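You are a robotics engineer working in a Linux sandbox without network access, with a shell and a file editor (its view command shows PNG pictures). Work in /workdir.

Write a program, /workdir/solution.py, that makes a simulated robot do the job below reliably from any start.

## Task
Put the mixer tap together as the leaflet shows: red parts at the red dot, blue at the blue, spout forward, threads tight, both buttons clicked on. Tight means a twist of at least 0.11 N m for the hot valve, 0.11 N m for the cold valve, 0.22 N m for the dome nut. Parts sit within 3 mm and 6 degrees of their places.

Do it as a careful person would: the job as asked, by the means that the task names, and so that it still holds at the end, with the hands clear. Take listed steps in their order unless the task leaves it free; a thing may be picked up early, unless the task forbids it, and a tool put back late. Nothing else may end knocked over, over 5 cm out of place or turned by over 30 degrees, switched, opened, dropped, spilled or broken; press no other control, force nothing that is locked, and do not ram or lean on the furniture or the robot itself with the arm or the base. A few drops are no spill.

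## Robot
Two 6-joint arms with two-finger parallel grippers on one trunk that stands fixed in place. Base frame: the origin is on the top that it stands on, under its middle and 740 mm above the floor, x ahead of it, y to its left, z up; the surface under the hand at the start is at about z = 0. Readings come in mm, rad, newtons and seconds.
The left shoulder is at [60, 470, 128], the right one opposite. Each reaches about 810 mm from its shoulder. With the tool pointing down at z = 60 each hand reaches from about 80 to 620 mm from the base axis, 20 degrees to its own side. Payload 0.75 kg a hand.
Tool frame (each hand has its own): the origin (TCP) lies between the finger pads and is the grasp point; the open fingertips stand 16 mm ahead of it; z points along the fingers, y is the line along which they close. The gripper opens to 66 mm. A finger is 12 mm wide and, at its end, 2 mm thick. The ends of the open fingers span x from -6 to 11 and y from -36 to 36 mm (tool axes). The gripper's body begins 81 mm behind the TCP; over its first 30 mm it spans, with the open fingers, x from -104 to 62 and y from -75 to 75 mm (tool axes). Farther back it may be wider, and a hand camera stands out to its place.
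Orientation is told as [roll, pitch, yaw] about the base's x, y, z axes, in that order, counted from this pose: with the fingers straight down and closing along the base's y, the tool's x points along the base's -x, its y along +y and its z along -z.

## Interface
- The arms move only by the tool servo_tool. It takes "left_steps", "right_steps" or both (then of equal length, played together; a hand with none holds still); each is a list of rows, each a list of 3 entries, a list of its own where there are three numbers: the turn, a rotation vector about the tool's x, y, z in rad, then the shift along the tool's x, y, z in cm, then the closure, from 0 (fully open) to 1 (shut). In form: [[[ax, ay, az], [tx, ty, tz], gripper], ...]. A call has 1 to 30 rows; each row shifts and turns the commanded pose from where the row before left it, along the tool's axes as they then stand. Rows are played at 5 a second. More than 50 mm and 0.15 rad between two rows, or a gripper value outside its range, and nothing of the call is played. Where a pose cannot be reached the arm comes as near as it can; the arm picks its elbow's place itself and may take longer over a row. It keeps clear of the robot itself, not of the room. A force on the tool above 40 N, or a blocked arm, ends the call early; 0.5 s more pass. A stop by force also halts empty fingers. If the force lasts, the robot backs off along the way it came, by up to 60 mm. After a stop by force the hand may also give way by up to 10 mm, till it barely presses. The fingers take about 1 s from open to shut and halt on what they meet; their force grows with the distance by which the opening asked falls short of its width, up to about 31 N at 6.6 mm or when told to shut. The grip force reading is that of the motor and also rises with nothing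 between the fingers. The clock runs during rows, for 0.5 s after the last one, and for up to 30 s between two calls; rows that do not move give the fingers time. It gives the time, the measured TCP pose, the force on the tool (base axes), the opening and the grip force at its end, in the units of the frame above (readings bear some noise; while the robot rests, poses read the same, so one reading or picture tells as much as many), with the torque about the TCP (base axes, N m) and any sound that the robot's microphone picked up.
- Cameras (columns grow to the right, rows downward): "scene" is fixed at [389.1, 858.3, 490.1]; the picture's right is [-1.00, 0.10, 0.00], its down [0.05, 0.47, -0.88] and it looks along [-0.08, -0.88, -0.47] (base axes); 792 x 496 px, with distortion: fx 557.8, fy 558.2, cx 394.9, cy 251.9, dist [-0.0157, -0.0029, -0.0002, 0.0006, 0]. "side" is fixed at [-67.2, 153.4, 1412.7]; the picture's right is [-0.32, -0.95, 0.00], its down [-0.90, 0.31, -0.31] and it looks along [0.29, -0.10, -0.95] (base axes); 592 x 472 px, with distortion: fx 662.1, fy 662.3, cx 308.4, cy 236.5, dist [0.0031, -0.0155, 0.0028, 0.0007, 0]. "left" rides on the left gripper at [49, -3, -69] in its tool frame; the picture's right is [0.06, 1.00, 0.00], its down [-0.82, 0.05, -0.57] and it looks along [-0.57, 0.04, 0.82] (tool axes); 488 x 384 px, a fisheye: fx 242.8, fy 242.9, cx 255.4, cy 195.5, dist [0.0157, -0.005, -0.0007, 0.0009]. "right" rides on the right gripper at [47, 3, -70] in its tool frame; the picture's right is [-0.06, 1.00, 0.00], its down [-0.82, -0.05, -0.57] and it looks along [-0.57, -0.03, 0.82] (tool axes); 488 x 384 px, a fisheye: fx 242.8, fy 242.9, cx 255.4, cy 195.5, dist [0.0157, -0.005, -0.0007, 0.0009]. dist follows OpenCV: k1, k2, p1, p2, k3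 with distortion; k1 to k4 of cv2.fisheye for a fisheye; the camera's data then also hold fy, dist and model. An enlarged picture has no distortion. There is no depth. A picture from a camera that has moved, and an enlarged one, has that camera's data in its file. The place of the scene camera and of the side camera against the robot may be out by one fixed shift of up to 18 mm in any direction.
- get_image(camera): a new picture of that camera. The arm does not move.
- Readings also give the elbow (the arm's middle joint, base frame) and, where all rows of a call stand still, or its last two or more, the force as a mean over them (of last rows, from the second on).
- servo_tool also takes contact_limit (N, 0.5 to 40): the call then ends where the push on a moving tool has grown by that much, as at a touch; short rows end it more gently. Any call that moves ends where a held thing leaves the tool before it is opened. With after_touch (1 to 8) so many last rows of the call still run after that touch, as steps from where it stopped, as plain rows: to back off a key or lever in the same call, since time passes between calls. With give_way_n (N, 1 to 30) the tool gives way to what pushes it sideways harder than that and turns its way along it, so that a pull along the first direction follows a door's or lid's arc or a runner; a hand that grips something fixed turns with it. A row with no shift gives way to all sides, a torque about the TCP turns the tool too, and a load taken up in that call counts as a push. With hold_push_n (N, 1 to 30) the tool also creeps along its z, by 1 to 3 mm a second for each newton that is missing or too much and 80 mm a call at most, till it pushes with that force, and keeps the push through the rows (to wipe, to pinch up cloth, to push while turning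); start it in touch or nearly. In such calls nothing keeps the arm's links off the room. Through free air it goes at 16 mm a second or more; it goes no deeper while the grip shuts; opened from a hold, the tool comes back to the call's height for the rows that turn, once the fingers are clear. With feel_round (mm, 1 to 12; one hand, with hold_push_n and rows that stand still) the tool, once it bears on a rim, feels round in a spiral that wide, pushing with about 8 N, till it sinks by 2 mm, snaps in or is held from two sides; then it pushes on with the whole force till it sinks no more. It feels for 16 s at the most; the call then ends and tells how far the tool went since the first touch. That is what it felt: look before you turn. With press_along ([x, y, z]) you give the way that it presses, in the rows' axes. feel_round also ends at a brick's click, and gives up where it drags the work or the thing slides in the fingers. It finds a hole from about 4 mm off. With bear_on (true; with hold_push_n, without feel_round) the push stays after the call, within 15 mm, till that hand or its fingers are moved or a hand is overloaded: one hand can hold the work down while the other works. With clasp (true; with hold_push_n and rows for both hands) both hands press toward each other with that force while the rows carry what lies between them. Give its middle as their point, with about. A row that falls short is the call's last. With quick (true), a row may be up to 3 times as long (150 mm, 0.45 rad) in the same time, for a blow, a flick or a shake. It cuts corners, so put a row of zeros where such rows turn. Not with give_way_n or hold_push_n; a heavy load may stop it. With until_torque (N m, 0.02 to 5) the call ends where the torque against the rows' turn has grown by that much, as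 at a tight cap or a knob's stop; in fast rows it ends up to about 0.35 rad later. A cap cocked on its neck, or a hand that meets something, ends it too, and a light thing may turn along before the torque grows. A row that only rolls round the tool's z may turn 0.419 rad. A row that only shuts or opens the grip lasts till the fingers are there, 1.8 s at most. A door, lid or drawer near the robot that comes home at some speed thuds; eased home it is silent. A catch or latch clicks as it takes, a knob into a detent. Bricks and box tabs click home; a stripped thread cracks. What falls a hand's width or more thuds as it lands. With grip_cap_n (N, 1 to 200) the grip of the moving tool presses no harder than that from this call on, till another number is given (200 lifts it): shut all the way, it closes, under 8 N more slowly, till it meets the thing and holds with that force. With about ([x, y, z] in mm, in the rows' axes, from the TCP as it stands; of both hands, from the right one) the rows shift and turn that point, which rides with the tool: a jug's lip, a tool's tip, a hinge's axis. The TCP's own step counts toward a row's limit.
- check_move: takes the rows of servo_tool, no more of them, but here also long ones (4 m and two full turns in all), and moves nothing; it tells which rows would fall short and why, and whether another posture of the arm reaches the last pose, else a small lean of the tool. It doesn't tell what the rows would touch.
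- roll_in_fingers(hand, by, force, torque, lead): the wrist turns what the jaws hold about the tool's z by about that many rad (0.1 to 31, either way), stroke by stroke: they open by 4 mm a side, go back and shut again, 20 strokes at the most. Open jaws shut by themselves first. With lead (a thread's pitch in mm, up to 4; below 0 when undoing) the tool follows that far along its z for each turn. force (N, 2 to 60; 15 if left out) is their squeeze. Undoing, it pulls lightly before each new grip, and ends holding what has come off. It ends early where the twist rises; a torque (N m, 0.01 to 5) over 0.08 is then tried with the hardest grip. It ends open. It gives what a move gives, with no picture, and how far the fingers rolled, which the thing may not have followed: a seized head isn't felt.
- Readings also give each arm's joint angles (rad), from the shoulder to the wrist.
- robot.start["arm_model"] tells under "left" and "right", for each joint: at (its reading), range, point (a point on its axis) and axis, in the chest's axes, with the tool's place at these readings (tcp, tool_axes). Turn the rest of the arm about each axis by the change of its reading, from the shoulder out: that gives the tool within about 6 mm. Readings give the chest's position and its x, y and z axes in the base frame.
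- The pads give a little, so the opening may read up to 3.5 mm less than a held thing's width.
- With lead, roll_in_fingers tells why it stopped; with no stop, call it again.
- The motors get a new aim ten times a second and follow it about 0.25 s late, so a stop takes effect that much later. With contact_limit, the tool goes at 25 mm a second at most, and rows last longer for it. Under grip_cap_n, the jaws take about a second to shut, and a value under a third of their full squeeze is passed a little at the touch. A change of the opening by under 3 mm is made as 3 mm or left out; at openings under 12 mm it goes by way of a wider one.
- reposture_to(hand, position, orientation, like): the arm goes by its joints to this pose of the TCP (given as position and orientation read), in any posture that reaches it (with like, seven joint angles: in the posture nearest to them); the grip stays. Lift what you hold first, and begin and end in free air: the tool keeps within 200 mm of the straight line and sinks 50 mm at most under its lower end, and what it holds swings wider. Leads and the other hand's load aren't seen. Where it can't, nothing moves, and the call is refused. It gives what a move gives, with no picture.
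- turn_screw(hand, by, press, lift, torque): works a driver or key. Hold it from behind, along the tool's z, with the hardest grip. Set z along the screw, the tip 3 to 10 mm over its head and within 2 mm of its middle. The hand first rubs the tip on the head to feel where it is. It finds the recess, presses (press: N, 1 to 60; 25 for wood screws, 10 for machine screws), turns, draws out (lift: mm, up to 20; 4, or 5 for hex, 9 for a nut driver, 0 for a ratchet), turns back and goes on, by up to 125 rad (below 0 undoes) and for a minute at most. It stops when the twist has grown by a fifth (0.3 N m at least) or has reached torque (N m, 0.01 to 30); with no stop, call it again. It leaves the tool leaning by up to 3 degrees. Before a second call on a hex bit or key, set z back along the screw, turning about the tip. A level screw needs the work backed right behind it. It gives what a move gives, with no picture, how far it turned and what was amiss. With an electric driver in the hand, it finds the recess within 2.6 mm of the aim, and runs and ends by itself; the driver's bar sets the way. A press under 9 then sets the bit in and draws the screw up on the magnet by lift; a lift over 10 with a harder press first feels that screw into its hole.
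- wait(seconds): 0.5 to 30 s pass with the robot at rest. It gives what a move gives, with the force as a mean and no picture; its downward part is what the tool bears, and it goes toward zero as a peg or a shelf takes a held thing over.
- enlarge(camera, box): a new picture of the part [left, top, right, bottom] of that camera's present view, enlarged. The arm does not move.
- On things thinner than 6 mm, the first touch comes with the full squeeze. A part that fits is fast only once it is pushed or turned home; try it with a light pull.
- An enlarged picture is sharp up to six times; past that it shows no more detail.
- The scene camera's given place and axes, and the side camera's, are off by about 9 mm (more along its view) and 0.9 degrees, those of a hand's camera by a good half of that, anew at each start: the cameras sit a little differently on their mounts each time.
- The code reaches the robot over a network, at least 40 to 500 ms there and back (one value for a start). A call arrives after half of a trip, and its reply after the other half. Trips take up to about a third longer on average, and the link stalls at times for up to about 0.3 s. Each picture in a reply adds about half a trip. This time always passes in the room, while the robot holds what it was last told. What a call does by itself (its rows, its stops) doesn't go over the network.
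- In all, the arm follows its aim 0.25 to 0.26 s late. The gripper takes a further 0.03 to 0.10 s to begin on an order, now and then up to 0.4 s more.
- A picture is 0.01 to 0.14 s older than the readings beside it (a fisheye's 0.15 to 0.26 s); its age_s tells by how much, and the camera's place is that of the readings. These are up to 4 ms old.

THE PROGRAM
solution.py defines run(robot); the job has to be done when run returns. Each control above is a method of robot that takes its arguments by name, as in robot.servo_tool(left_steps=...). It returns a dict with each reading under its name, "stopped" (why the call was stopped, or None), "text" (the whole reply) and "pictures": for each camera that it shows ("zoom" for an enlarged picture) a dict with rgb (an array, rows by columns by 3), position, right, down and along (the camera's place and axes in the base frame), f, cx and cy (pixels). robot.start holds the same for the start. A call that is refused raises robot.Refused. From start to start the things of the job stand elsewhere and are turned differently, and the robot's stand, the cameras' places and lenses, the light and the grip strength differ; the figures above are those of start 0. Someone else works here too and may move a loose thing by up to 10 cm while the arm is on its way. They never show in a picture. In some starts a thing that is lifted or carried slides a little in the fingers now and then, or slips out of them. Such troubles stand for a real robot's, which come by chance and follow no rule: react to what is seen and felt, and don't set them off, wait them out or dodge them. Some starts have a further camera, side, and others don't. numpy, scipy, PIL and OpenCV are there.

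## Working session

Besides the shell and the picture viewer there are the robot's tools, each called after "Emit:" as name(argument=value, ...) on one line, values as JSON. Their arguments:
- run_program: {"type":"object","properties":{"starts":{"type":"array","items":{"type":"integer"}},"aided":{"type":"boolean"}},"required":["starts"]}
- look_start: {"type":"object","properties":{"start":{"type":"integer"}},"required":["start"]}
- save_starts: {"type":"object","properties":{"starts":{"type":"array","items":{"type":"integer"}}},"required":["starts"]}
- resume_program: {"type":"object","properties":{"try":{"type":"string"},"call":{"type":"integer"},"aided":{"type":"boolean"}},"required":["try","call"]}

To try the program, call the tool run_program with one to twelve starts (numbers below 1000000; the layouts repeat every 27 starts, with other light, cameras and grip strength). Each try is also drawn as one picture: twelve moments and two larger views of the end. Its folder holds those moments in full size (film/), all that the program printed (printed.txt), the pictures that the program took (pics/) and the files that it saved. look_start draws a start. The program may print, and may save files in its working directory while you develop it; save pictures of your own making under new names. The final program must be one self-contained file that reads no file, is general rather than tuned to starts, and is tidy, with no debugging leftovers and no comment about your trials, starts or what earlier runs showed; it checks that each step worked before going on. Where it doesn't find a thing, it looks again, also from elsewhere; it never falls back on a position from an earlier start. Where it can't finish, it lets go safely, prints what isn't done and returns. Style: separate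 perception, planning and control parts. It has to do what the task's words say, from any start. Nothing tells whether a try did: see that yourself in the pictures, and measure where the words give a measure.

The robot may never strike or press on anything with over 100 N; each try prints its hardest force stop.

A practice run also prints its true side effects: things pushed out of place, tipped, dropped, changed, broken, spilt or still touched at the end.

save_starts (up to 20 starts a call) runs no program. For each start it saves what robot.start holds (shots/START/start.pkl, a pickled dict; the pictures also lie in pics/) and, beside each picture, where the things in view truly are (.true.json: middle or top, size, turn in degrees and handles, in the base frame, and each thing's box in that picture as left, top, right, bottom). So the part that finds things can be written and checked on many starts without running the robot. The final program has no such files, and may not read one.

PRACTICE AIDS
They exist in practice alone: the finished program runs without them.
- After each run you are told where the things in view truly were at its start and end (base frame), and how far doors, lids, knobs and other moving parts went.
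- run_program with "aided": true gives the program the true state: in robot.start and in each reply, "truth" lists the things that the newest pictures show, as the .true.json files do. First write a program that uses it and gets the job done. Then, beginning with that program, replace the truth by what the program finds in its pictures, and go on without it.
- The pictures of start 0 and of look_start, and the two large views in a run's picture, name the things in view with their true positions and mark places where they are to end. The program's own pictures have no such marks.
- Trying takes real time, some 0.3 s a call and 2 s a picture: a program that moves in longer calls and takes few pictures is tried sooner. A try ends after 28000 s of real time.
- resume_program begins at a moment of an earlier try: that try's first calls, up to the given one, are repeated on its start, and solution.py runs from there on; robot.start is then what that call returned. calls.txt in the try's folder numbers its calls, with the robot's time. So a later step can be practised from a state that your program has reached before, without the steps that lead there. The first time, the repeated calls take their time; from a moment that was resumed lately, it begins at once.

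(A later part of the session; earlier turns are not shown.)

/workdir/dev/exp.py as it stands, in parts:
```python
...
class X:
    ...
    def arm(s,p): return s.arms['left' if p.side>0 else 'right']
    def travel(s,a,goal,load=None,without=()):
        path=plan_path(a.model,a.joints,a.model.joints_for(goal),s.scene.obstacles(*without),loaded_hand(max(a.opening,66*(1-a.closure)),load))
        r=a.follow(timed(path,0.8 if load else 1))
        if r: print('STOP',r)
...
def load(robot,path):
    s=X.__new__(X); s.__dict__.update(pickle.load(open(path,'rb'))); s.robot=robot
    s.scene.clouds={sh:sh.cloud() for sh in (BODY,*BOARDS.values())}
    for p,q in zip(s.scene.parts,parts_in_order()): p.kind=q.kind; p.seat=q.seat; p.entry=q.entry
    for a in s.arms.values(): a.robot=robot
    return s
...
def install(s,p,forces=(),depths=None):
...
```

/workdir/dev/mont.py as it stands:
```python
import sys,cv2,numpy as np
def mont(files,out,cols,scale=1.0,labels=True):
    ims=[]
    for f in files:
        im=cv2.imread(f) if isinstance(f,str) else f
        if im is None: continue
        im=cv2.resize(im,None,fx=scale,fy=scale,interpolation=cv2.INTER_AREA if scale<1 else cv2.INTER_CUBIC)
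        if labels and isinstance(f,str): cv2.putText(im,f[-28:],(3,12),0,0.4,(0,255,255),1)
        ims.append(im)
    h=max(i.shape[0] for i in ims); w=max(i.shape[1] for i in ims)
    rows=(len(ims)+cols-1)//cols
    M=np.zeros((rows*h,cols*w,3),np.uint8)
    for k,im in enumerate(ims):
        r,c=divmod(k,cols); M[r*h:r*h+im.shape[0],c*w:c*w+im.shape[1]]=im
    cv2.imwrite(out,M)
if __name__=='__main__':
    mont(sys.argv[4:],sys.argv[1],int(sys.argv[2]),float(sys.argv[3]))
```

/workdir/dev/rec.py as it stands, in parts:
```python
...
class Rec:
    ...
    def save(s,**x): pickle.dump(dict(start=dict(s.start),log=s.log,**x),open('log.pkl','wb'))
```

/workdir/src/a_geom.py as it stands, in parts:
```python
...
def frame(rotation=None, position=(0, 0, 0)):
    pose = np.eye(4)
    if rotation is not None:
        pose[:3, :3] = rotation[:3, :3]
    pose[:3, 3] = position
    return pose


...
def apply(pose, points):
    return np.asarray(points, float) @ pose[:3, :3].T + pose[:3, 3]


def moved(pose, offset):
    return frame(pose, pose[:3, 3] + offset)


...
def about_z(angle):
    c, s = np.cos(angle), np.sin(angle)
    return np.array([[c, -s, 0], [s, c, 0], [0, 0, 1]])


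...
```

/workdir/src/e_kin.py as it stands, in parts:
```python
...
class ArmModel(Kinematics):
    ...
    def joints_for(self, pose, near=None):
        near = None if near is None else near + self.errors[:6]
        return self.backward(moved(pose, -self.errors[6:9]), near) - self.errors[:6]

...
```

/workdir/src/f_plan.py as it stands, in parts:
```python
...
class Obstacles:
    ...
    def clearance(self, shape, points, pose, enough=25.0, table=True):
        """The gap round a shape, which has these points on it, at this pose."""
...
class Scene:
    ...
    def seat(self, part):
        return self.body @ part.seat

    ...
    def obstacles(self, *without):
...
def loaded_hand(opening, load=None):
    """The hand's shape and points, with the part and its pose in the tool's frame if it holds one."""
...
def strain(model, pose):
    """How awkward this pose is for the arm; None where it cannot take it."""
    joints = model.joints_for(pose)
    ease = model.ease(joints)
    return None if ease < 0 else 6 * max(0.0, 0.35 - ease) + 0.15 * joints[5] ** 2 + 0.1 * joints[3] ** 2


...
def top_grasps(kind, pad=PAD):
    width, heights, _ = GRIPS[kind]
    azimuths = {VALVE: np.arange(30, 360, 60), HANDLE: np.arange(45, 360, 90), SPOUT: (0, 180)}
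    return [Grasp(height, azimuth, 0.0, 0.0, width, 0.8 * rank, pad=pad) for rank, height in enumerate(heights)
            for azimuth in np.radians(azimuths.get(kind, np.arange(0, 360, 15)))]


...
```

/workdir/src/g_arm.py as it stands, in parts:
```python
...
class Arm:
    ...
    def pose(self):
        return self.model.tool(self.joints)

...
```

```bash
cd /workdir; cat src/f_plan.py src/g_arm.py
```

```text
# ======================================================================================
# Planning: the scene, paths and grasps
# ======================================================================================


class Part:
    """One part of the tap: where it goes on the body, and where it was last seen."""

    def __init__(self, name, kind, x, z, entry, colour=None):
        self.name, self.kind, self.colour = name, kind, colour
        self.seat = frame(about_z(-np.pi / 2), (x, 0, z))
        self.entry = entry  # how far above its seat it first meets what it goes into or over
        self.pose = None
        self.mounted = False


def parts_in_order():
    taps = (("hot", -PORT_X, "red"), ("cold", PORT_X, "blue"))
    return [*(Part(f"{name} valve", VALVE, x, 61.6, 19.8, colour) for name, x, colour in taps),
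            Part("check valve", CHECK_VALVE, 0, 95.0, 40.0, "green"),
            Part("lower glide ring", RING, 0, 74.4, 60.6),
            Part("spout", SPOUT, 0, 79.4, 55.6),
            Part("upper glide ring", RING, 0, 117.4, 17.6),
            Part("dome nut", NUT, 0, 122.4, 12.6),
            *(Part(f"{name} shroud", SHROUD, x, 81.4, 54.2) for name, x, _ in taps),
            *(Part(f"{name} handle", HANDLE, x, 108.4, 27.2) for name, x, _ in taps),
            *(Part(f"{name} button", BUTTON, x, 128.4, 7.2, colour) for name, x, colour in taps)]


class Obstacles:
    """Things that a hand has to keep clear of."""

    def __init__(self, placed):
        self.items = []
        for shape, cloud, pose in placed:
            points = apply(pose, cloud)
            self.items.append((shape, inverse(pose), points, points.min(0), points.max(0)))

    def clearance(self, shape, points, pose, enough=25.0, table=True):
        """The gap round a shape, which has these points on it, at this pose."""
        points, back = apply(pose, points), inverse(pose)
        low, high = points.min(0) - enough, points.max(0) + enough
        gap = min(enough, low[2] + enough) if table else enough
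        for other, to_other, cloud, least, most in self.items:
            if (least > high).any() or (most < low).any():
                continue
            near = cloud[((cloud > low) & (cloud < high)).all(1)]
            if len(near):
                gap = min(gap, shape.distance(apply(back, near)).min())
            near = points[((points > least - enough) & (points < most + enough)).all(1)]
            if len(near):
                gap = min(gap, other.distance(apply(to_other, near)).min())
        return gap


class Scene:
    """What is known of the things on the table."""

    def __init__(self, models):
        self.calibration = Calibration(models)
        self.parts = parts_in_order()
        self.body = None
        self.boards = {}
        self.clouds = {shape: shape.cloud() for shape in (BODY, *BOARDS.values())}
        robot = Shape().lathe([(55, 0), (55, 60), (35, 60), (35, 130)])
        for model in models:
            robot.lathe([(105, 0), (105, 22), (65, 22), (65, 175)], shift(*model.shoulder[:2]))
        self.robot = (robot, robot.cloud(15.0), np.eye(4))

    def seat(self, part):
        return self.body @ part.seat

    def tap(self, without=None):
        """The body with the parts that are on it."""
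        shape = Shape().include(BODY)
        for part in self.parts:
            if part.mounted and part is not without:
                shape.include(part.kind.shape, part.seat, 0.3)
        return shape

    def obstacles(self, *without):
        placed = [self.robot] + [(BOARDS[side], self.clouds[BOARDS[side]], pose) for side, pose in self.boards.items()]
        if self.body is not None and BODY not in without:
            placed.append((BODY, self.clouds[BODY], self.body))
        for part in self.parts:
            if part.pose is not None and part not in without:
                placed.append((part.kind.shape, part.kind.cloud, self.seat(part) if part.mounted else part.pose))
        return Obstacles(placed)


@lru_cache(None)
def hand_at(opening):
    shape = hand_shape(opening)
    return shape, shape.corners


def loaded_hand(opening, load=None):
    """The hand's shape and points, with the part and its pose in the tool's frame if it holds one."""
    shape, points = hand_at(round(opening))
    if load is None:
        return shape, points
    kind, pose = load[0].kind, load[1]
    return (Shape().include(shape, weight=0).include(kind.shape, pose, 0),
            np.vstack([points, apply(pose, kind.cloud[::3])]))


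ROW_LIMITS = np.array([0.07, 0.07, 0.09, 0.11, 0.11, 0.13])  # rad a row


def timed(corners, pace=1.0):
    """Rows of joint angles through these corners, starting and ending gently."""
    corners = np.array(corners)
    lengths = np.r_[0, np.cumsum(np.linalg.norm(np.diff(corners, axis=0) / ROW_LIMITS, axis=1) + 1e-6)]
    count = int(lengths[-1] / pace) + 3
    speeds = np.minimum(np.minimum(np.arange(count) + 0.6, count - 0.6 - np.arange(count)) / 2, 1)
    gone = np.cumsum(speeds) / speeds.sum() * lengths[-1]
    return np.column_stack([np.interp(gone, lengths, column) for column in corners.T])


def raised(model, joints, z):
    """Joints that hold the tool at least this high, drawn in as far as its reach asks."""
    pose = model.tool(joints)
    if pose[2, 3] >= z:
        return joints
    inward = unit((model.shoulder - pose[:3, 3]) * [1, 1, 0])
    for drawn in range(0, 200, 10):
        higher = model.joints_for(moved(pose, EZ * (z - pose[2, 3]) + inward * drawn), joints)
        if higher[2] + model.errors[2] - model.crook > 0.3:
            break
    return higher.clip(model.limits[:, 0] + 0.03, model.limits[:, 1] - 0.03)


def plan_path(model, start, goal, obstacles, hand, margin=18.0):
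    """The lowest way from one set of joints to another that keeps the margin, or else the roomiest."""
    ends = [obstacles.clearance(*hand, model.tool(joints), margin) for joints in (start, goal)]
    places = np.array([model.tool(joints)[:3, 3] for joints in (start, goal)])
    best = None
    for z in (0, *np.arange(places[:, 2].min() + 35, 340, 35)):
        corners = [start, raised(model, start, z), raised(model, goal, z), goal]
        spare = 0.0
        for joints in timed(corners, 0.6):
            pose = model.tool(joints)
            wanted = min(margin, (np.array(ends) - 2 + 0.2 * np.linalg.norm(places - pose[:3, 3], axis=1)).min())
            spare = min(spare, obstacles.clearance(*hand, pose, margin) - wanted)
            if best is not None and spare < best[0]:
                break
        if best is None or spare > best[0]:
            best = (spare, corners)
        if spare >= 0:
            break
    return best[1]


def strain(model, pose):
    """How awkward this pose is for the arm; None where it cannot take it."""
    joints = model.joints_for(pose)
    ease = model.ease(joints)
    return None if ease < 0 else 6 * max(0.0, 0.35 - ease) + 0.15 * joints[5] ** 2 + 0.1 * joints[3] ** 2


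# For each kind: its width in the fingers, the heights of the fingertips in a grip from the top (best first),
# and the height at which it is taken from the side.
GRIPS = {VALVE: (25.4, (26,), 26), CHECK_VALVE: (16, (33,), 36), RING: (40, (-1.5, 1.0), 2.3),
         SPOUT: (40, (13, 20), 28), NUT: (40, (12, 18), 20), SHROUD: (38, (9, 14), 16),
         HANDLE: (24, (8,), 12), BUTTON: (18, (3.5, 6), 7.5)}
LEANS = np.radians([30, 45, 60, 75, 90, 120, 135])
PAD = 1.5  # the middle of the fingertips lies this far along the tool's x


class Grasp:
    """The tool's pose in a part's frame, and how far the fingers open for it."""

    def __init__(self, height, azimuth, lean, bite, width, cost=0.0, x=0.0, pad=PAD):
        self.pose = (shift(x, 0, height) @ turn(EZ * azimuth) @ turn(EY * lean) @ frame(TOOL_DOWN)
                     @ shift(-pad, 0, bite - TIP))
        self.lean, self.width, self.cost = lean, width, cost
        self.opening = min(width + 16, FULL_OPENING)


def top_grasps(kind, pad=PAD):
    width, heights, _ = GRIPS[kind]
    azimuths = {VALVE: np.arange(30, 360, 60), HANDLE: np.arange(45, 360, 90), SPOUT: (0, 180)}
    return [Grasp(height, azimuth, 0.0, 0.0, width, 0.8 * rank, pad=pad) for rank, height in enumerate(heights)
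            for azimuth in np.radians(azimuths.get(kind, np.arange(0, 360, 15)))]


def side_grasps(kind, pose):
    """Grips across a part that lies, with the fingers closing level and leaning along its axis."""
    width, _, height = GRIPS[kind]
    up = heading(pose[2, :3])
    bite = min(0.25 * width, 6.0)
    return [Grasp(height, up + np.pi * (sign < 0), sign * lean, bite, width, 0.5 * (sign < 0) + (lean - 0.7) ** 2)
            for lean in LEANS for sign in (1, -1)]


def backed(pose, distance):
    return pose @ shift(z=-distance)


def plan_pick(model, obstacles, pose, grasps, standoff=45.0):
    """The grasps that can be made on a part at this pose, with their costs, the best first."""
    options = []
    for grasp in grasps:
        tool = pose @ grasp.pose
        strains = [strain(model, tool), strain(model, backed(tool, standoff)), strain(model, moved(tool, EZ * 30))]
        if None in strains or tool[2, 2] > -0.4:
            continue
        hand = loaded_hand(grasp.opening)
        gap = min(obstacles.clearance(*hand, backed(tool, back), 10) + 0.05 * back for back in (0, 15, 30, standoff))
        if gap > 0.5:
            options.append((grasp.cost + max(strains) + 6 / (gap + 1), grasp))
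    return sorted(options, key=lambda option: option[0])


def symmetric(kind, pose, folds=None):
    """All poses that put a part in the same place as this one."""
    count = (kind.folds if folds is None else folds) or 24
    return [pose @ turn(EZ * 2 * np.pi * k / count) for k in range(count)]


def plan_put(model, obstacles, held, width, poses, rise):
    """The best of the poses to lower a part to from this height and let it go, as (cost, pose)."""
    options = []
    for pose in poses:
        tool = pose @ inverse(held)
        above = moved(tool, EZ * rise)
        strains = [strain(model, tool), strain(model, above), strain(model, backed(tool, 30))]
        if None in strains:
            continue
        hand = loaded_hand(min(width + 10, FULL_OPENING))
        gap = min(obstacles.clearance(*hand, backed(tool, 4), 14), obstacles.clearance(*hand, above, 14))
        if gap > 1.5:
            options.append((max(strains) + 10 / (gap + 1), pose))
    return min(options, key=lambda option: option[0], default=None)
# ======================================================================================
# Control: one arm
# ======================================================================================

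FRICTION = np.array([3.0, 10.0, 5.0, 4.0, 4.0, 4.0]) * 1e-3  # rad by which each joint trails its command
STIFFNESS = np.array([70.0, 265.0, 250.0, 70.0, 200.0, 9.0])  # N m / rad


class Trouble(Exception):
    """A step did not work out."""


class Arm:
    """Moves one arm to true poses, leading each soft joint by what it has been seen to trail."""

    def __init__(self, robot, hand):
        self.robot, self.hand = robot, hand
        self.model = ArmModel(robot.start, hand)
        self.side = np.sign(self.model.shoulder[1])
        self.closure = 0.0
        self.slack = np.zeros(6)  # the middle of the span of commands that leave a joint where it is
        self.read(robot.start)
        self.take_up()

    def read(self, reply):
        self.reply = reply
        angles = np.array(reply[self.hand + "_joint angles"])[JOINTS]
        self.joints = self.model.backward(read_pose(reply, self.hand), angles)
        self.opening = reply[self.hand + "_width"]

    @property
    def pose(self):
        return self.model.tool(self.joints)

    def take_up(self):
        """At the start and after a stop the robot's command is the pose that it reads."""
        self.command, self.aim, self.way = read_pose(self.reply, self.hand), self.joints, np.zeros(6)

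    def play(self, aims, **options):
        """Sends these joint commands, one a row; gives the reason for a stop, if there was one."""
        rows = []
        for self.aim in aims:
            pose = self.model.forward(self.aim)
            step = inverse(self.command) @ pose
            count = int(max(norm(step[:3, 3]) / 48, norm(rotvec(step)) / 0.145)) + 1
            part, ahead = rotvec(step) / count, step[:3, 3] / count / 10
            rows += [[part.tolist(), (rot(-k * part) @ ahead).tolist(), self.closure] for k in range(count)]
            self.command = pose
        for first in range(0, len(rows), 30):
            self.read(self.robot.servo_tool(**{self.hand + "_steps": rows[first:first + 30]}, **options))
            if self.reply["stopped"]:
                self.take_up()
                break
        return self.reply["stopped"]

    def follow(self, path, learn=True, rest=0):
        """Takes the joints through the path; in free air it learns how far they trail."""
        aims, last = [], self.joints
        for joints in path:
            moving = np.abs(joints - last) > 0.002
            self.way = np.where(moving, np.sign(joints - last), self.way)
            last = np.where(moving, joints, last)
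            aims.append(joints + self.slack + self.way * FRICTION)
        stopped = self.play(aims + aims[-1:] * rest)
        if learn and not stopped:
            self.slack += 0.7 * (path[-1] - self.joints).clip(-0.03, 0.03)
        return stopped

    def straight(self, goal, step=12.0):
        """Joints along a straight line from here to the goal."""
        start, joints = self.pose, self.joints
        change = difference(start, goal)
        count = int(max(norm(change[:3]) / step, norm(change[3:]) / (step / 200))) + 1
        path = []
        for share in np.arange(1, count + 1) / count:
            joints = self.model.joints_for(nudged(start, change * share), joints)
            path.append(joints)
        return path

    def move(self, goal, step=12.0, learn=True):
        return self.follow(self.straight(goal, step), learn)

    def trim(self, point, goal, within=0.6, tries=5):
        """Brings a point of the tool over the goal by the wrist alone, which sticks least."""
        for _ in range(tries):
            pose = self.pose
            miss = (goal - apply(pose, point))[:2]
            if norm(miss) < within:
                return
            rates = self.model.jacobian(self.joints)
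            rates = (rates[:3] + np.cross(rates[3:].T, pose[:3, :3] @ point).T)[:2]
            ease = np.array([0.1, 0.0, 0.15, 1.0, 1.0, 0.0])
            step = ease * np.linalg.lstsq(rates * ease, miss, rcond=None)[0]
            way = np.where(np.abs(step) > 0.0015, np.sign(step), self.way)
            self.play([self.aim + 0.8 * step + 0.7 * (way - self.way) * FRICTION])
            self.way = way

    def push(self, force, point=(0, 0, 0), rows=3, at=None):
        """Leans on what a point of the tool touches with this force, from these joints or from where it is."""
        at = self.joints if at is None else at
        rates = self.model.jacobian(at)
        rates = rates[:3] + np.cross(rates[3:].T, self.pose[:3, :3] @ point).T
        twist = rates.T @ force / 1000 / STIFFNESS
        self.way = np.sign(twist) * (np.abs(twist) > 0.004)
        goal = at + self.slack + twist + self.way * FRICTION
        return self.play([self.aim + (goal - self.aim) * (k + 1) / rows for k in range(rows)])

    def relax(self):
        """Stops leaning on anything."""
        self.push(np.zeros(3), rows=2)

    def grip(self, opening, rows=1):
        self.closure = float(np.clip(1 - opening / FULL_OPENING, 0, 1))
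        self.read(self.robot.servo_tool(**{self.hand + "_steps": [[[0, 0, 0], [0, 0, 0], self.closure]] * rows}))

    def look(self, centre=None, radius=0.0):
        """A picture from the hand's camera: all of it, or enlarged round a ball of this radius."""
        camera = self.model.camera(self.joints)
        if centre is None:
            reply = self.robot.get_image(camera=self.hand)
        else:
            lens, seen = self.model.lens, apply(inverse(camera), centre)
            half = max(radius * lens.focal[0] / norm(seen), 30)
            size = np.array([lens.width, lens.height])
            middle = lens.project(seen).clip(half / 2, size - half / 2)
            box = np.r_[(middle - half).clip(0), np.minimum(middle + half, size)]
            reply = self.robot.enlarge(camera=self.hand, box=[int(round(edge)) for edge in box])
        picture = Picture(next(iter(reply["pictures"].values())))
        picture.pose = camera @ inverse(self.model.forward(self.joints) @ self.model.told_mount) @ picture.told
        picture.screen = Shape().include(fingers_screen(self.opening), self.pose, 0)
        return picture
```

```bash
cd /workdir; cat dev/exp.py dev/core.py dev/rec.py dev/replay.py
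```

```text
"""development scaffolding on top of the sources"""
from core import *
from rec import Rec
from replay import fit_fingers
def jmove(arm,goal,rest=1):
    q=arm.model.joints_for(goal)
    if arm.model.ease(q)<0: return False
    n=int(max((np.abs(q-arm.joints)/[.07,.07,.08,.12,.12,.14]).max(),2))+1
    s=arm.follow([arm.joints+(q-arm.joints)*(k/n) for k in range(1,n+1)],rest=rest)
    if s: print('STOP',s)
    return True
def view(X,dist,yaw,pitch=0,off=20,roll=0):
    R=about_z(yaw)@about_y(pitch)@rot([roll,0,0])@TOOL_DOWN; a=np.radians(off)
    d=np.array([49,0,-69.])+dist*np.array([-np.sin(a),0,np.cos(a)])
    return frame(R,np.array(X,float)-R@d)
def park(a): jmove(a,frame(TOOL_DOWN,[260,a.side*430,280]))
def truth(robot,name,side=0):
    return [t for t in robot.start['truth'] if t['name']==name and t['centre'][1]*side>=0][0]
NAMES={'valve':VALVE,'check valve':CHECK_VALVE,'glide ring':RING,'swivel spout':SPOUT,'dome nut':NUT,'valve shroud':SHROUD,'cross handle':HANDLE,'button':BUTTON}
def refit(p,shape,poses,prior,reach=45,sig=(8,4,2,1.5),screens=()):
    return max([fit_shape([p],shape,Q,prior,sig,screens) for X in poses for Q in ([X]+swings(p,shape,X,reach,2,screens) if reach else [X])],key=lambda f:f.support*f.score)
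def D6(a,b): return (difference(a,b)*[1,1,1,57.3,57.3,57.3]).round(1)
class X:
    def __init__(s,robot):
        s.robot=robot; s.arms={h:Arm(robot,h) for h in('left','right')}; s.scene=Scene([a.model for a in s.arms.values()]); s.P={p.name:p for p in s.scene.parts}
    def calib(s):
        robot=s.robot; t=truth(robot,'tap body'); B=frame(about_z(np.radians(t['yaw'])),[*t['centre'][:2],0]); cal=s.scene.calibration; cal.new_place(B)
        for a in s.arms.values(): park(a)
        for a in s.arms.values():
            az=heading(B[:3,3]-a.model.shoulder)
            for k,(yaw,pitch,roll,dist,off) in enumerate([(0,-0.3,0,330,20),(1.2,0,0.3,270,30),(2.4,0.3,0,250,20),(0,0.1,0,260,40),(-2.4,0.3,0,250,20)]):
                for back in (0,30,60,90,120,150):
                    if jmove(a,moved(view(B[:3,3]+[0,0,60],dist,az+yaw,pitch,off,roll),-back*level(az))): break
                else: continue
                robot.tag=('cal',a.hand); p=a.look(); robot.tag=None
                f=refit(p,BODY,[cal.body],firmness(30,10),35,(4,2,1))
                if f.score>0.45: cal.add(a.model,p.pose,f,a.joints)
                if k<2: cal.add(a.model,p.pose,fit_fingers(p,a.opening,a.pose))
                res=cal.solve()
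            park(a)
        print(res); s.scene.body=cal.body; off=cal.body[:3,3]-B[:3,3]
        for side in(1,-1):
            t=truth(robot,'drying board',side); s.scene.boards[side]=frame(about_z(np.radians(t['yaw']+90)),np.array([*t['centre'][:2],0])+off)
        for p in s.scene.parts:
            side=-1 if p.name.split()[0] in('cold','spout','upper') else 1
            n=p.name if p.kind in(VALVE,BUTTON) else [k for k,v in NAMES.items() if v is p.kind][0]
            t=truth(robot,n,side); y=np.radians(t['yaw']); c=np.array(t['centre'])+off; p.side=side; p.t=t
            R=about_z(y+np.pi/2*(p.kind is SPOUT)) if t['tilt']<45 else along(level(y),x=EZ)[:3,:3]
            p.pose=frame(R,c-R@p.kind.centre)
    def arm(s,p): return s.arms['left' if p.side>0 else 'right']
    def travel(s,a,goal,load=None,without=()):
        path=plan_path(a.model,a.joints,a.model.joints_for(goal),s.scene.obstacles(*without),loaded_hand(max(a.opening,66*(1-a.closure)),load))
        r=a.follow(timed(path,0.8 if load else 1))
        if r: print('STOP',r)
    def see(s,a,p,poses=None,reach=45,prior=None):
        c=apply(p.pose,p.kind.centre); pic=a.look(c,p.kind.size+12)
        f=refit(pic,p.kind.shape,poses or [p.pose],firmness(6,8) if prior is None else prior,reach); print('see',p.name,round(f.score,2),D6(p.pose,f.pose)); p.pose=f.pose
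        s.shots.append(draw(pic,[(p.kind.shape,p.pose)])); return f
    def survey(s,p):
        a=s.arm(p); c=apply(p.pose,p.kind.centre); s.travel(a,view(c,200+p.kind.size,heading(c-a.model.shoulder),-0.2,25))
        s.see(a,p,[frame(about_z(k*np.pi/2),c)@frame(p.pose,p.pose[:3,3]-c) for k in range(4 if p.kind in(VALVE,SPOUT) else 1)])
    def pick(s,a,p,g,cap=200):
        a.closure=1-g.opening/66; s.travel(a,backed(p.pose@g.pose,45))
        old=p.pose; s.see(a,p,reach=20)
        if not p.kind.folds: p.pose=along(p.pose[:3,2],p.pose[:3,3],old[:3,0])
        T=p.pose@g.pose; a.move(backed(T,18)); a.trim(EZ*18,T[:3,3],0.8,3); a.move(T,8,learn=False); print('at grasp',D6(a.pose,T))
        a.grip(0); print('closed',a.opening,a.reply[a.hand+'_grip_force'],D6(a.pose,T)); s.held=inverse(a.pose)@p.pose
        a.move(moved(a.pose,EZ*35),10)
    def inhand(s,a,p,pic=None):
        G=a.pose@s.held; pic=pic or a.look(apply(G,p.kind.centre if p.kind is not SPOUT else EZ*19),min(p.kind.size,40)+8)
        f=refit(pic,p.kind.shape,[G],firmness((3,1,3),(2,8,4),a.pose),25); new=inverse(a.pose)@f.pose; print('held',round(f.score,2),D6(s.held,new),a.opening); s.held=new
        s.shots.append(draw(pic,[(p.kind.shape,f.pose)]))
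    def seetap(s,a,p,load=True):
        scr=[Shape().include(p.kind.shape,a.pose@s.held,0)] if load else []
        pics=[a.look(),a.look(s.scene.seat(p)[:3,3]+EZ*p.entry*0.7,55)]; tap=s.scene.tap(p)
        f=fit_shape(pics[:1],tap,s.scene.body,firmness(3,0.7),(4,2,1),scr); f=fit_shape(pics,tap,f.pose,firmness(3,0.7),(3,1.5,1),scr,s.scene.body)
        print('tap',round(f.score,2),D6(s.scene.body,f.pose),'sd',np.sqrt(np.diag(np.linalg.inv(f.information+firmness(3,0.7))))[:3]); s.scene.body=f.pose
        pics[1].screen=pics[1].screen.include(scr[0],weight=0) if scr else pics[1].screen
        s.shots.append(draw(pics[1],[(tap,f.pose)]))
    def rel(s,a,p):
        L=inverse(s.scene.seat(p))@a.pose@s.held; r=a.reply
        return f"foot {L[:3,3].round(1)} tilt {angle_between(L[:3,2],EZ)*57:.1f} F {r[a.hand+'_force']} T {r[a.hand+'_ft_torque']} w {a.opening} {r.get('sound','')}"
    def hover(s,a,p,folds=0,width=40):
        o=plan_put(a.model,s.scene.obstacles(p),s.held,width,[moved(q,EZ*min(p.entry-8,10)) for q in symmetric(p.kind,s.scene.seat(p),folds)],p.entry+15); s.spin=inverse(s.scene.seat(p))@o[1]; s.spin[:3,3]=0
        goal=lambda z:s.scene.seat(p)@shift(z=z)@s.spin@inverse(s.held); s.goal=goal
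        s.travel(a,goal(p.entry+22),(p,s.held),(p,)); s.inhand(a,p); s.seetap(a,p)
        a.move(goal(p.entry+4),8); print(s.rel(a,p)); s.seetap(a,p); a.trim(s.held[:3,3],s.scene.seat(p)[:3,3]); print('trimmed',s.rel(a,p))
    def lower(s,a,p,z):
        here=(inverse(s.scene.seat(p))@a.pose@s.held)[2,3]
        a.follow(a.straight(s.goal(z),4),learn=False); print('lower',z,s.rel(a,p))
    def release(s,a,p,width,back=45):
        a.relax(); p.pose=a.pose@s.held; a.grip(min(width+12,66)); a.move(backed(a.pose,back),10)
    def tr(s,a,name):
        return [(t['centre'],t['yaw'],t['tilt']) for t in s.robot.get_image(camera='scene')['truth'] if t['name']==name]
    def dump(s,name='state.pkl'):
        d=dict(s.__dict__); d.pop('robot'); d.pop('goal',0); d['shots']=[]
        for a in s.arms.values(): a.robot=None
        s.scene.clouds=None; ks=[p.kind for p in s.scene.parts]
        for p in s.scene.parts: p.kind=None
        pickle.dump(d,open(name,'wb'))
        s.scene.clouds={sh:sh.cloud() for sh in (BODY,*BOARDS.values())}
        for p,k in zip(s.scene.parts,ks): p.kind=k
        for a in s.arms.values(): a.robot=s.robot
        print('dumped',name,'at call',s.robot.n)
    shots=[]
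def load(robot,path):
    s=X.__new__(X); s.__dict__.update(pickle.load(open(path,'rb'))); s.robot=robot
    s.scene.clouds={sh:sh.cloud() for sh in (BODY,*BOARDS.values())}
    for p,q in zip(s.scene.parts,parts_in_order()): p.kind=q.kind; p.seat=q.seat; p.entry=q.entry
    for a in s.arms.values(): a.robot=robot
    return s
def extra(r): return (r['stopped'] or '')[:90]+''.join(l for l in r['text'].split('\n') if not l.startswith(('left','right','chest','time','stopped')))
def roll(a,by,**kw):
    e5=np.eye(6)[5]*a.model.signs[5]; n=int(abs(by)/0.4)+1; a.aim=a.aim+e5*by; a.command=a.command@turn(EZ*by)
    a.read(a.robot.servo_tool(**{a.hand+'_steps':[[[0,0,by/n],[0,0,0],a.closure]]*n},**kw)); lag=(a.aim-a.joints)@e5
    if a.reply['stopped']: a.take_up()
    return f"{a.joints@e5:.2f} L{lag*1e3:.0f} T{-np.dot(a.reply[a.hand+'_ft_torque'],a.pose[:3,2]):.2f} z{a.pose[2,3]:.1f} w{a.opening} "+extra(a.reply)
def screw(s,a,p,torque,strokes=7):
    e5=np.eye(6)[5]*a.model.signs[5]; turned=0; W=GRIPS[p.kind][0]
    def best(): 
        Ts=[p.pose@g.pose for g in top_grasps(p.kind,0) if g.cost==0]
        return min(Ts,key=lambda T:abs(a.model.joints_for(T)@e5+2.45))
    for k in range(strokes):
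        roll(a,(a.model.joints_for(best())-a.joints)@e5); s.see(a,p,[p.pose@turn(EZ*k*0.35) for k in range(3 if p.kind is VALVE else 1)],20,firmness(3,(1,1,10)))
        T=best(); a.move(T,8); a.trim(np.zeros(3),T[:3,3]); a.grip(0); print('grip',D6(a.pose,T),a.opening); s.held=inverse(a.pose)@p.pose; a.push(-EZ*2)
        step=0.3 if turned<8 else 0.1; q0=a.joints@e5
        while 2.9-a.aim@e5>step:
            n=min(30,int((2.9-a.aim@e5)/step)); a.aim=a.aim+e5*step*n; a.command=a.command@turn(EZ*step*n)
            a.read(s.robot.servo_tool(**{a.hand+'_steps':[[[0,0,step],[0,0,0],a.closure]]*n},until_torque=torque/2))
            print('  ',round(a.joints@e5,2),round(a.pose[2,3],1),a.reply[a.hand+'_ft_torque'],extra(a.reply))
            if a.reply['stopped']: a.take_up(); break
        done=bool(a.reply['stopped']); turned+=a.joints@e5-q0
        if done:
            for i in range(14):
                print(roll(a,0.03),end=' | ')
                if (a.aim-a.joints)@e5>torque/9+0.008: break
            print()
        p.pose=a.pose@s.held; a.relax(); a.grip(min(W+13,66)); print('turned',round(turned,1),s.tr(a,p.t['name']),s.tr(a,'tap body'))
        if done: break
    a.move(backed(a.pose,55))
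def install(s,p,forces=(),depths=None):
    print('=====',p.name); a=s.arm(p); s.survey(p); ob=s.scene.obstacles(p); best=[]
    for c,g in plan_pick(a.model,ob,p.pose,side_grasps(VALVE,p.pose) if p.kind is VALVE else top_grasps(p.kind)):
        o=plan_put(a.model,ob,inverse(g.pose),g.width,[moved(q,EZ*min(10,p.entry-8)) for q in symmetric(p.kind,s.scene.seat(p),0 if p.kind is VALVE else None)],p.entry+15)
        if o: best.append((c+o[0],g))
    g=min(best,key=lambda b:b[0])[1]; s.pick(a,p,g); s.hover(a,p,0 if p.kind is VALVE else None,g.width); s.dump(p.name+'_hover.pkl')
    for z in depths or (p.entry-7,p.entry/2,0): s.lower(a,p,z)
    for F in forces:
        for i in range(2): a.push(-EZ*F,s.held[:3,3]); print('push',F,s.rel(a,p),extra(a.reply))
    s.inhand(a,p); print(s.rel(a,p)); p.pose=a.pose@s.held
    if p.kind is NUT: a.relax(); a.grip(54); screw(s,a,p,0.45)
    else: s.release(a,p,g.width,60)
    if p.kind is VALVE:
        p.pose=frame(about_z(heading(p.pose[:3,0])),s.scene.seat(p)[:3,3]+EZ*7)
        g=plan_pick(a.model,ob,p.pose,top_grasps(VALVE,0),55)[0][1]
        a.closure=1-40/66; s.travel(a,backed(p.pose@g.pose,55)); s.see(a,p,reach=20,prior=firmness(4,(1,1,10))); a.move(backed(p.pose@g.pose,8)); screw(s,a,p,0.3)
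    s.seetap(a,p,False); p.mounted=True
    print('TRUE',s.tr(a,p.t['name']),s.tr(a,'tap body')); s.dump(p.name+'_done.pkl')
    mont(s.shots[-8:],p.name.replace(' ','_')+'.png',4,0.7); s.shots.clear()
"""development loader: runs the source parts in one namespace"""
import glob,pickle,sys,os
os.environ.setdefault('OPENBLAS_NUM_THREADS','1')
for _f in sorted(glob.glob(os.environ.get('SRC','/workdir/src')+'/*.py')): exec(compile(open(_f).read(),_f,'exec'),globals())
from mont import mont
np.set_printoptions(precision=2,suppress=True,linewidth=170)
def draw(pic,items,scale=1,im=None,text=None,crop=None):
    if im is None: im=cv2.resize(pic.rgb[:,:,::-1],None,fx=scale,fy=scale,interpolation=cv2.INTER_CUBIC)
    for k,(shape,pose) in enumerate(items):
        c=Contour(pic,shape,pose)
        for u in (c.pixels+0.5)*scale-0.5: cv2.circle(im,(int(round(u[0]*16)),int(round(u[1]*16))),10,[(0,255,0),(255,0,255),(0,255,255),(255,255,0)][k%4],-1,cv2.LINE_AA,4)
    if text: cv2.putText(im,text,(3,15),0,0.5,(0,255,255),1)
    return im
def loadlog(run): return pickle.load(open(f'/workdir/runs/{run}/log.pkl','rb'))
def calibrate_dims(build,dims,groups,free,sigmas=(3,2,1.5,1,1),prior=None,screens=()):
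    """groups: list of [pictures, pose]; joint least squares over dims and poses"""
    prior=firmness(30,10) if prior is None else prior
    for sigma in sigmas:
        S=build(dims); P=[build({**dims,k:dims[k]+1e-3}) for k in free]
        H=np.eye(len(free))*0.3; g=np.zeros(len(free)); sc=[]; keep=[]
        for G in groups:
            f=fit_shape(G[0],S,G[1],prior,(sigma,)); G[1]=f.pose; sc.append(f.score)
            A=prior.copy(); B=np.zeros((6,len(free))); a=np.zeros(6)
            for pic in G[0]:
                c=Contour(pic,S,G[1])
                if len(c.points)<6: continue
                c.search(2.5*sigma+1,0.7); gone,Jp=c.misfit(G[1]); e,w=c.match(gone,sigma); w=w*c.weights/(2*sigma)**2
                eye=inverse(inverse(pic.pose)@G[1])[:3,3]; base=S.outline(eye)[0]
                D=[]
                for p in P:
                    o=p.outline(eye)[0]
                    D.append((((o-base)[c.index]*1e3@G[1][:3,:3].T)*Jp[:,:3]).sum(1) if o.shape==base.shape else np.zeros(len(e)))
                D=np.array(D).T
                A+=(Jp.T*w)@Jp; B+=(Jp.T*w)@D; a+=(Jp.T*w)@e; H+=(D.T*w)@D; g+=(D.T*w)@e
            Ai=np.linalg.inv(A); H-=B.T@Ai@B; g-=B.T@Ai@a; keep.append((Ai,B,a))
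        d=np.linalg.solve(H,g)
        for k,x in zip(free,d): dims[k]+=x
        for G,(Ai,B,a) in zip(groups,keep): G[1]=nudged(G[1],Ai@(a-B@d))
    print('score',np.round(sc,2)); print({k:f'{dims[k]:.2f}±{s:.2f}' for k,s in zip(free,np.sqrt(np.diag(np.linalg.inv(H))))})
    return dims
"""development helpers: a recording robot, truth access"""
import pickle,time,numpy as np
class Rec:
    def __init__(s,robot):
        s._r=robot; s.start=robot.start; s.Refused=robot.Refused; s.log=[]; s.truth={}; s.n=0; s.tag=None; s.t0=time.time()
    def __getattr__(s,k):
        f=getattr(s._r,k)
        def call(**kw):
            r=f(**kw); s.n+=1
            s.log.append(dict(call=k,n=s.n,kw=kw,r=dict(r),tag=s.tag)); return r
        return call
    def save(s,**x): pickle.dump(dict(start=dict(s.start),log=s.log,**x),open('log.pkl','wb'))
from core import *
def fit_fingers(p,op,tool):
    S=fingers_shape(op); p.screen=None
    fs=[fit_shape([p],S,tool@shift(*(dz*unit([-49,0,69])+dy*EY)),firmness(8,1),(10,6,3,1.5,1),anchor=tool) for dz in(-8,8) for dy in(-3,3)]
    return max(fs,key=lambda f:f.score)
def replay(run,body=None):
    d=loadlog(run); M={h:ArmModel(d['start'],h) for h in('left','right')}; cal=Calibration(list(M.values()))
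    t=[t for t in d['start']['truth'] if t['name']=='tap body'][0]; cal.new_place(frame(about_z(np.radians(t['yaw'])),[*t['centre'][:2],0]))
    def posed(e,last):
        h=e['kw']['camera']; m=M[h]; q=m.backward(read_pose(last,h),np.array(last[h+'_joint angles'])[JOINTS])
        p=Picture(next(iter(e['r']['pictures'].values()))); p.pose=m.camera(q)@inverse(m.forward(q)@m.told_mount)@p.told
        p.screen=Shape().include(fingers_screen(last[h+'_width']),m.tool(q),0); p.hand=h; p.q=q; p.op=last[h+'_width']; p.tag=e['tag']; p.n=e['n']
        return p
    out=[]
    for phase in(0,1):
        for e in d['log']:
            if 'left_position' in e['r']: last=e['r']; continue
            if e['call'] not in('get_image','enlarge') or e['kw']['camera'] not in M: continue
            p=posed(e,last); m=M[p.hand]
            if phase: out.append(p)
            elif e['tag'] and e['tag'][0]=='cal':
                g=fit_fingers(p,p.op,m.tool(p.q)); cal.add(m,p.pose,g); cal.solve(); p=posed(e,last)
                f=max([fit_shape([p],BODY,P,firmness(30,10),(4,2,1)) for P in swings(p,BODY,cal.body,35)],key=lambda f:f.score)
                cal.add(m,p.pose,f,p.q); res=cal.solve()
    print(res,cal.places,t['centre']); 
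    for m in M.values(): print(m.errors[:6]*1e3,m.errors[6:12],m.errors[12:]*57)
    return d,M,cal,out
```

View /workdir/start0/pics/000_scene.png

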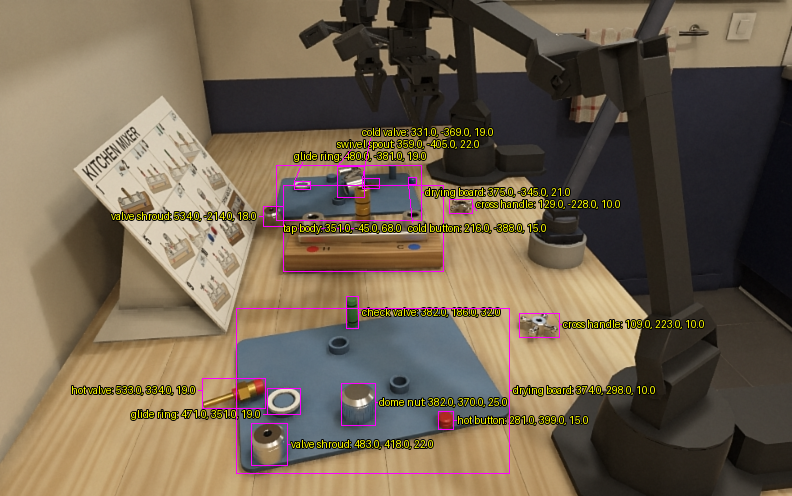

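```bash
cd /workdir; ls runs/020_start2 runs/014_start20 | head -60; tail -40 runs/020_start2/printed.txt; ls tmp; df -h . | tail -1; du -sh runs
```

```text
runs/014_start20:
calls.txt
film
film.png
log.pkl
pics
printed.txt
solution.py

runs/020_start2:
calls.txt
check valve_done.pkl
check valve_hover.pkl
check_valve.png
film
film.png
hot valve_done.pkl
hot valve_hover.pkl
hot_valve.png
log.pkl
lower glide ring_done.pkl
lower glide ring_hover.pkl
lower_glide_ring.png
pics
printed.txt
shots.png
solution.py
push 30 foot [-1.4  0.4  8.1] tilt 0.9 F [3.2, -5.6, 35.9] T [0.29, 0.26, 0.03] w 14.4  
push 30 foot [-1.3  0.3  8.1] tilt 0.9 F [1.9, -5.2, 34.8] T [0.24, 0.29, 0.03] w 14.4  
held 0.6 [-0.5 -0.2  0.2  0.4 -0.8  0. ] 14.4
foot [-1.7  0.6  7.9] tilt 1.6 F [1.9, -5.2, 34.8] T [0.24, 0.29, 0.03] w 14.4 
tap 0.68 [ 0.   0.3  0.9 -0.  -0.   0.1] sd [0.13 0.13 0.24]
TRUE [([273.0, 28.0, 124.0], -93.0, 0)] [([273.0, 27.0, 68.0], -136.0, 0)]
dumped check valve_done.pkl at call 153
===== lower glide ring
see lower glide ring 0.82 [-2.5  1.3 -3.1  0.3  0.7  0.3]
see lower glide ring 0.91 [ 0.7 -1.4 -0.5 -0.3 -1.   0. ]
at grasp [-1.6  1.7 -0.7  0.3  0.1 -0.1]
closed 38.8 31.9 [-1.4  2.   0.3  0.4  0.2 -0.1]
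held 0.71 [-0.7 -1.4 -0.7  0.2 -0.7  0.3] 38.8
tap 0.71 [-0.  -0.3 -0.4 -0.   0.  -0.1] sd [0.12 0.12 0.2 ]
foot [-2.5 -1.1 65.2] tilt 0.2 F [6.5, -10.9, 2.1] T [0.17, 0.05, 0.03] w 38.8 
tap 0.64 [-0.3 -0.  -0.6 -0.1  0.2  0. ] sd [0.13 0.12 0.18]
trimmed foot [-0.4  0.  65.7] tilt 0.3 F [5.6, -9.8, 1.1] T [-0.09, -0.1, 0.01] w 38.8 
dumped lower glide ring_hover.pkl at call 170
lower 53.6 foot [-1.2  0.2 58. ] tilt 0.6 F [4.0, -9.1, 5.3] T [0.13, 0.19, -0.03] w 38.8 
lower 30.3 foot [-0.8  0.4 33.6] tilt 0.3 F [-1.0, -0.5, 2.9] T [0.15, 0.11, -0.01] w 38.8 
lower 0 foot [-1.1  0.3  2.8] tilt 0.4 F [0.9, -1.9, 6.1] T [0.09, 0.01, -0.02] w 38.8 
held 0.4 [ 0.3 -0.1 -0.1 -0.2 -3.8 -0.1] 38.8
foot [-0.7  0.3  2.9] tilt 4.3 F [0.9, -1.9, 6.1] T [0.09, 0.01, -0.02] w 38.8 
tap 0.7 [ 0.1 -0.3  1.1 -0.  -0.2 -0.1] sd [0.11 0.1  0.16]
TRUE [([273.0, 28.0, 78.0], -121.0, 0), ([427.0, -290.0, 19.0], -85.0, 0)] [([273.0, 27.0, 68.0], -136.0, 0)]
dumped lower glide ring_done.pkl at call 181
===== spout
see spout 0.77 [ 138.7   11.6   -1.5   -1.2    0.1 -179.4]
Traceback (most recent call last):
  File "solution.py", line 9, in run
    install(s,p,F,(12,5) if p.kind is VALVE else None); last=s.arm(p)
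    ~~~~~~~^^^^^^^^^^^^^^^^^^^^^^^^^^^^^^^^^^^^^^^^^^^
  File "/workdir/dev/exp.py", line 146, in install
    g=min(best,key=lambda b:b[0])[1]; s.pick(a,p,g); s.hover(a,p,0 if p.kind is VALVE else None,g.width); s.dump(p.name+'_hover.pkl')
      ~~~^^^^^^^^^^^^^^^^^^^^^^^^
ValueError: min() iterable argument is empty
a.png
a1.py
a2.py
a3.py
a4.py
a5.py
b.png
b1.py
b2.py
b3.py
f.py
f1.py
f2.py
g.pkl
g.py
g2.pkl
k1.py
k2.py
m1.png
m2.png
p.png
pole.py
shots.pkl
/dev/vda        252G  2.4G   79G   3% /
849M	runs
```

```bash
cd /workdir; cat > tmp/c1.py <<'E'
import sys; sys.path.insert(0,'/workdir/dev')
from exp import *
class R: pass
s=load(R(),'/workdir/runs/020_start2/lower glide ring_done.pkl')
p=s.P['spout']; print(p.pose, p.t); print(s.scene.body)
a=s.arm(p)
c=apply(p.pose,p.kind.centre)
p.pose=frame(about_z(np.pi),c)@frame(p.pose,p.pose[:3,3]-c)
ob=s.scene.obstacles(p)
print(p.pose)
for g in top_grasps(SPOUT):
    T=p.pose@g.pose
    print('pick',a.model.joints_for(T),strain(a.model,T),ob.clearance(*loaded_hand(g.opening),T))
    for h,b in s.arms.items():
        T=s.scene.seat(p)@g.pose
        print(' put',h,b.model.joints_for(T),strain(b.model,T),strain(b.model,moved(T,EZ*70)),ob.clearance(*loaded_hand(50),T))
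print(a.model.limits)
E
python tmp/c1.py
```

```text
[[   1.     -0.09    0.    229.51]
 [   0.09    1.      0.   -349.14]
 [   0.      0.      1.      8.4 ]
 [   0.      0.      0.      1.  ]] {'name': 'swivel spout', 'centre': [290.0, -346.0, 51.0], 'size': [40.0, 182.0, 86.0], 'yaw': -85.0, 'tilt': 0, 'foot_top_z': [8.0, 94.0]}
[[ -0.72   0.69   0.   282.55]
 [ -0.69  -0.72   0.    29.06]
 [  0.     0.     1.     1.62]
 [  0.     0.     0.     1.  ]]
[[  -1.      0.09    0.    369.48]
 [  -0.09   -1.      0.   -336.89]
 [   0.      0.      1.      8.4 ]
 [   0.      0.      0.      1.  ]]
pick [ 0.39  0.11  2.11  0.02  0.95 -2.82] 2.1353015964295174 13.400000000004098
 put left [ 1.08  0.49  1.26  0.08  1.42 -2.86] 2.394832926003537 2.393066510709166 10.55000000000743
 put right [ 1.14  0.72  0.86  0.03  1.59 -1.18] 0.20736648967589194 1.97149460534109 10.55000000000743
pick [0.39 0.12 2.09 0.02 0.95 0.32] 0.015193569191609857 13.400000000004098
 put left [1.08 0.5  1.24 0.08 1.43 0.28] 0.012470876021445752 0.012492427561367692 10.55000000000743
 put right [1.14 0.71 0.87 0.03 1.59 1.96] 0.5768240528465288 2.212151240205076 10.55000000000743
pick [ 0.39  0.1   2.1   0.02  0.97 -2.82] 2.1353015964295174 13.892610992716447
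 put left [ 1.08  0.48  1.24  0.08  1.44 -2.86] 2.394777051761241 2.3929854901990315 10.589961000024934
 put right [ 1.14  0.72  0.83  0.03  1.62 -1.18] 0.20736506291362716 None 10.589961000024934
pick [0.39 0.11 2.09 0.02 0.98 0.32] 0.015193569191609867 13.89261099271639
 put left [1.08 0.49 1.22 0.08 1.45 0.28] 0.0124715060058179 0.012493486330779733 10.589961000024934
 put right [1.14 0.71 0.84 0.03 1.61 1.96] 0.5768263567469829 2.612738050540023 10.589961000024934
[[-3.05  3.05]
 [-1.82  1.22]
 [ 0.03  3.11]
 [-3.05  3.05]
 [-1.83  2.2 ]
 [-3.05  3.05]]
```

View /workdir/runs/020_start2/film.png

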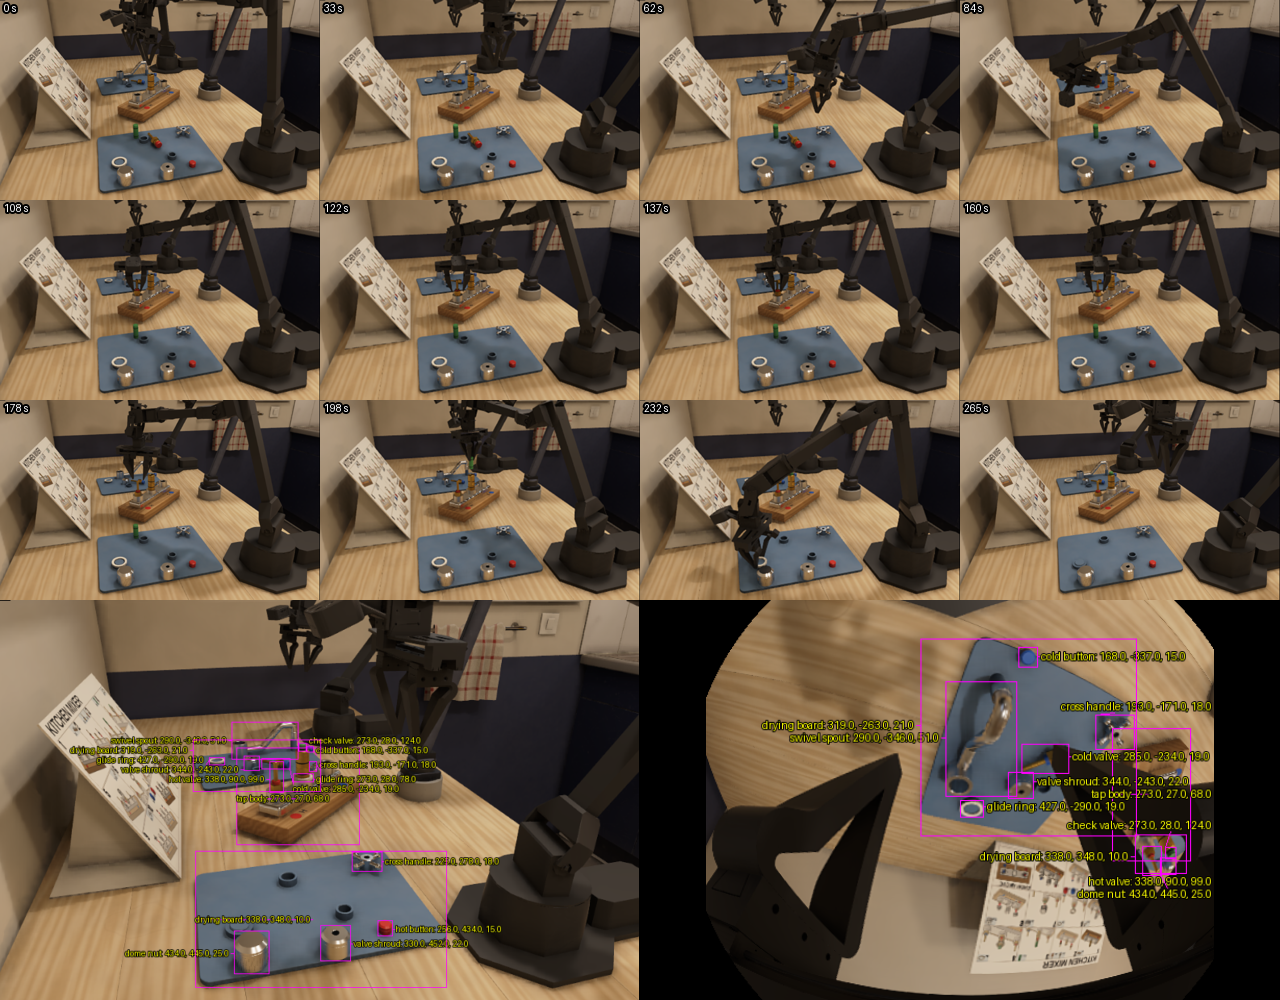

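```bash
cd /workdir; sed -i 's/Part("check valve", CHECK_VALVE, 0, 95.0, 40.0, "green")/Part("check valve", CHECK_VALVE, 0, 100.5, 34.5, "green")/; s/CHECK_VALVE: (16, (33,), 36)/CHECK_VALVE: (16, (38,), 38)/' src/f_plan.py
sed -i 's/p.entry+15)/p.entry+3)/g; s/s.travel(a,goal(p.entry+22)/s.travel(a,goal(p.entry+22)/' dev/exp.py
cat > solution.py <<'E'
import sys; sys.path.insert(0,'/workdir/dev')
from exp import *
def run(robot):
    robot=Rec(robot); robot.n=181; s=load(robot,'/workdir/runs/020_start2/lower glide ring_done.pkl'); last=s.arms['left']
    try:
        for n,F in(('spout',(5,10,20,30)),('upper glide ring',()),('dome nut',(5,)),('hot shroud',(5,)),('hot handle',(5,10,20,30)),('hot button',(5,10,20,30))):
            p=s.P[n]
            if last and last is not s.arm(p): s.travel(last,frame(TOOL_DOWN,[260,last.side*430,280]))
            install(s,p,F,(12,5) if p.kind is VALVE else None); last=s.arm(p)
    finally:
        robot.save()
        if s.shots: mont(s.shots[-8:],'shots.png',4,0.7)
E
```

```text
(no output)
```

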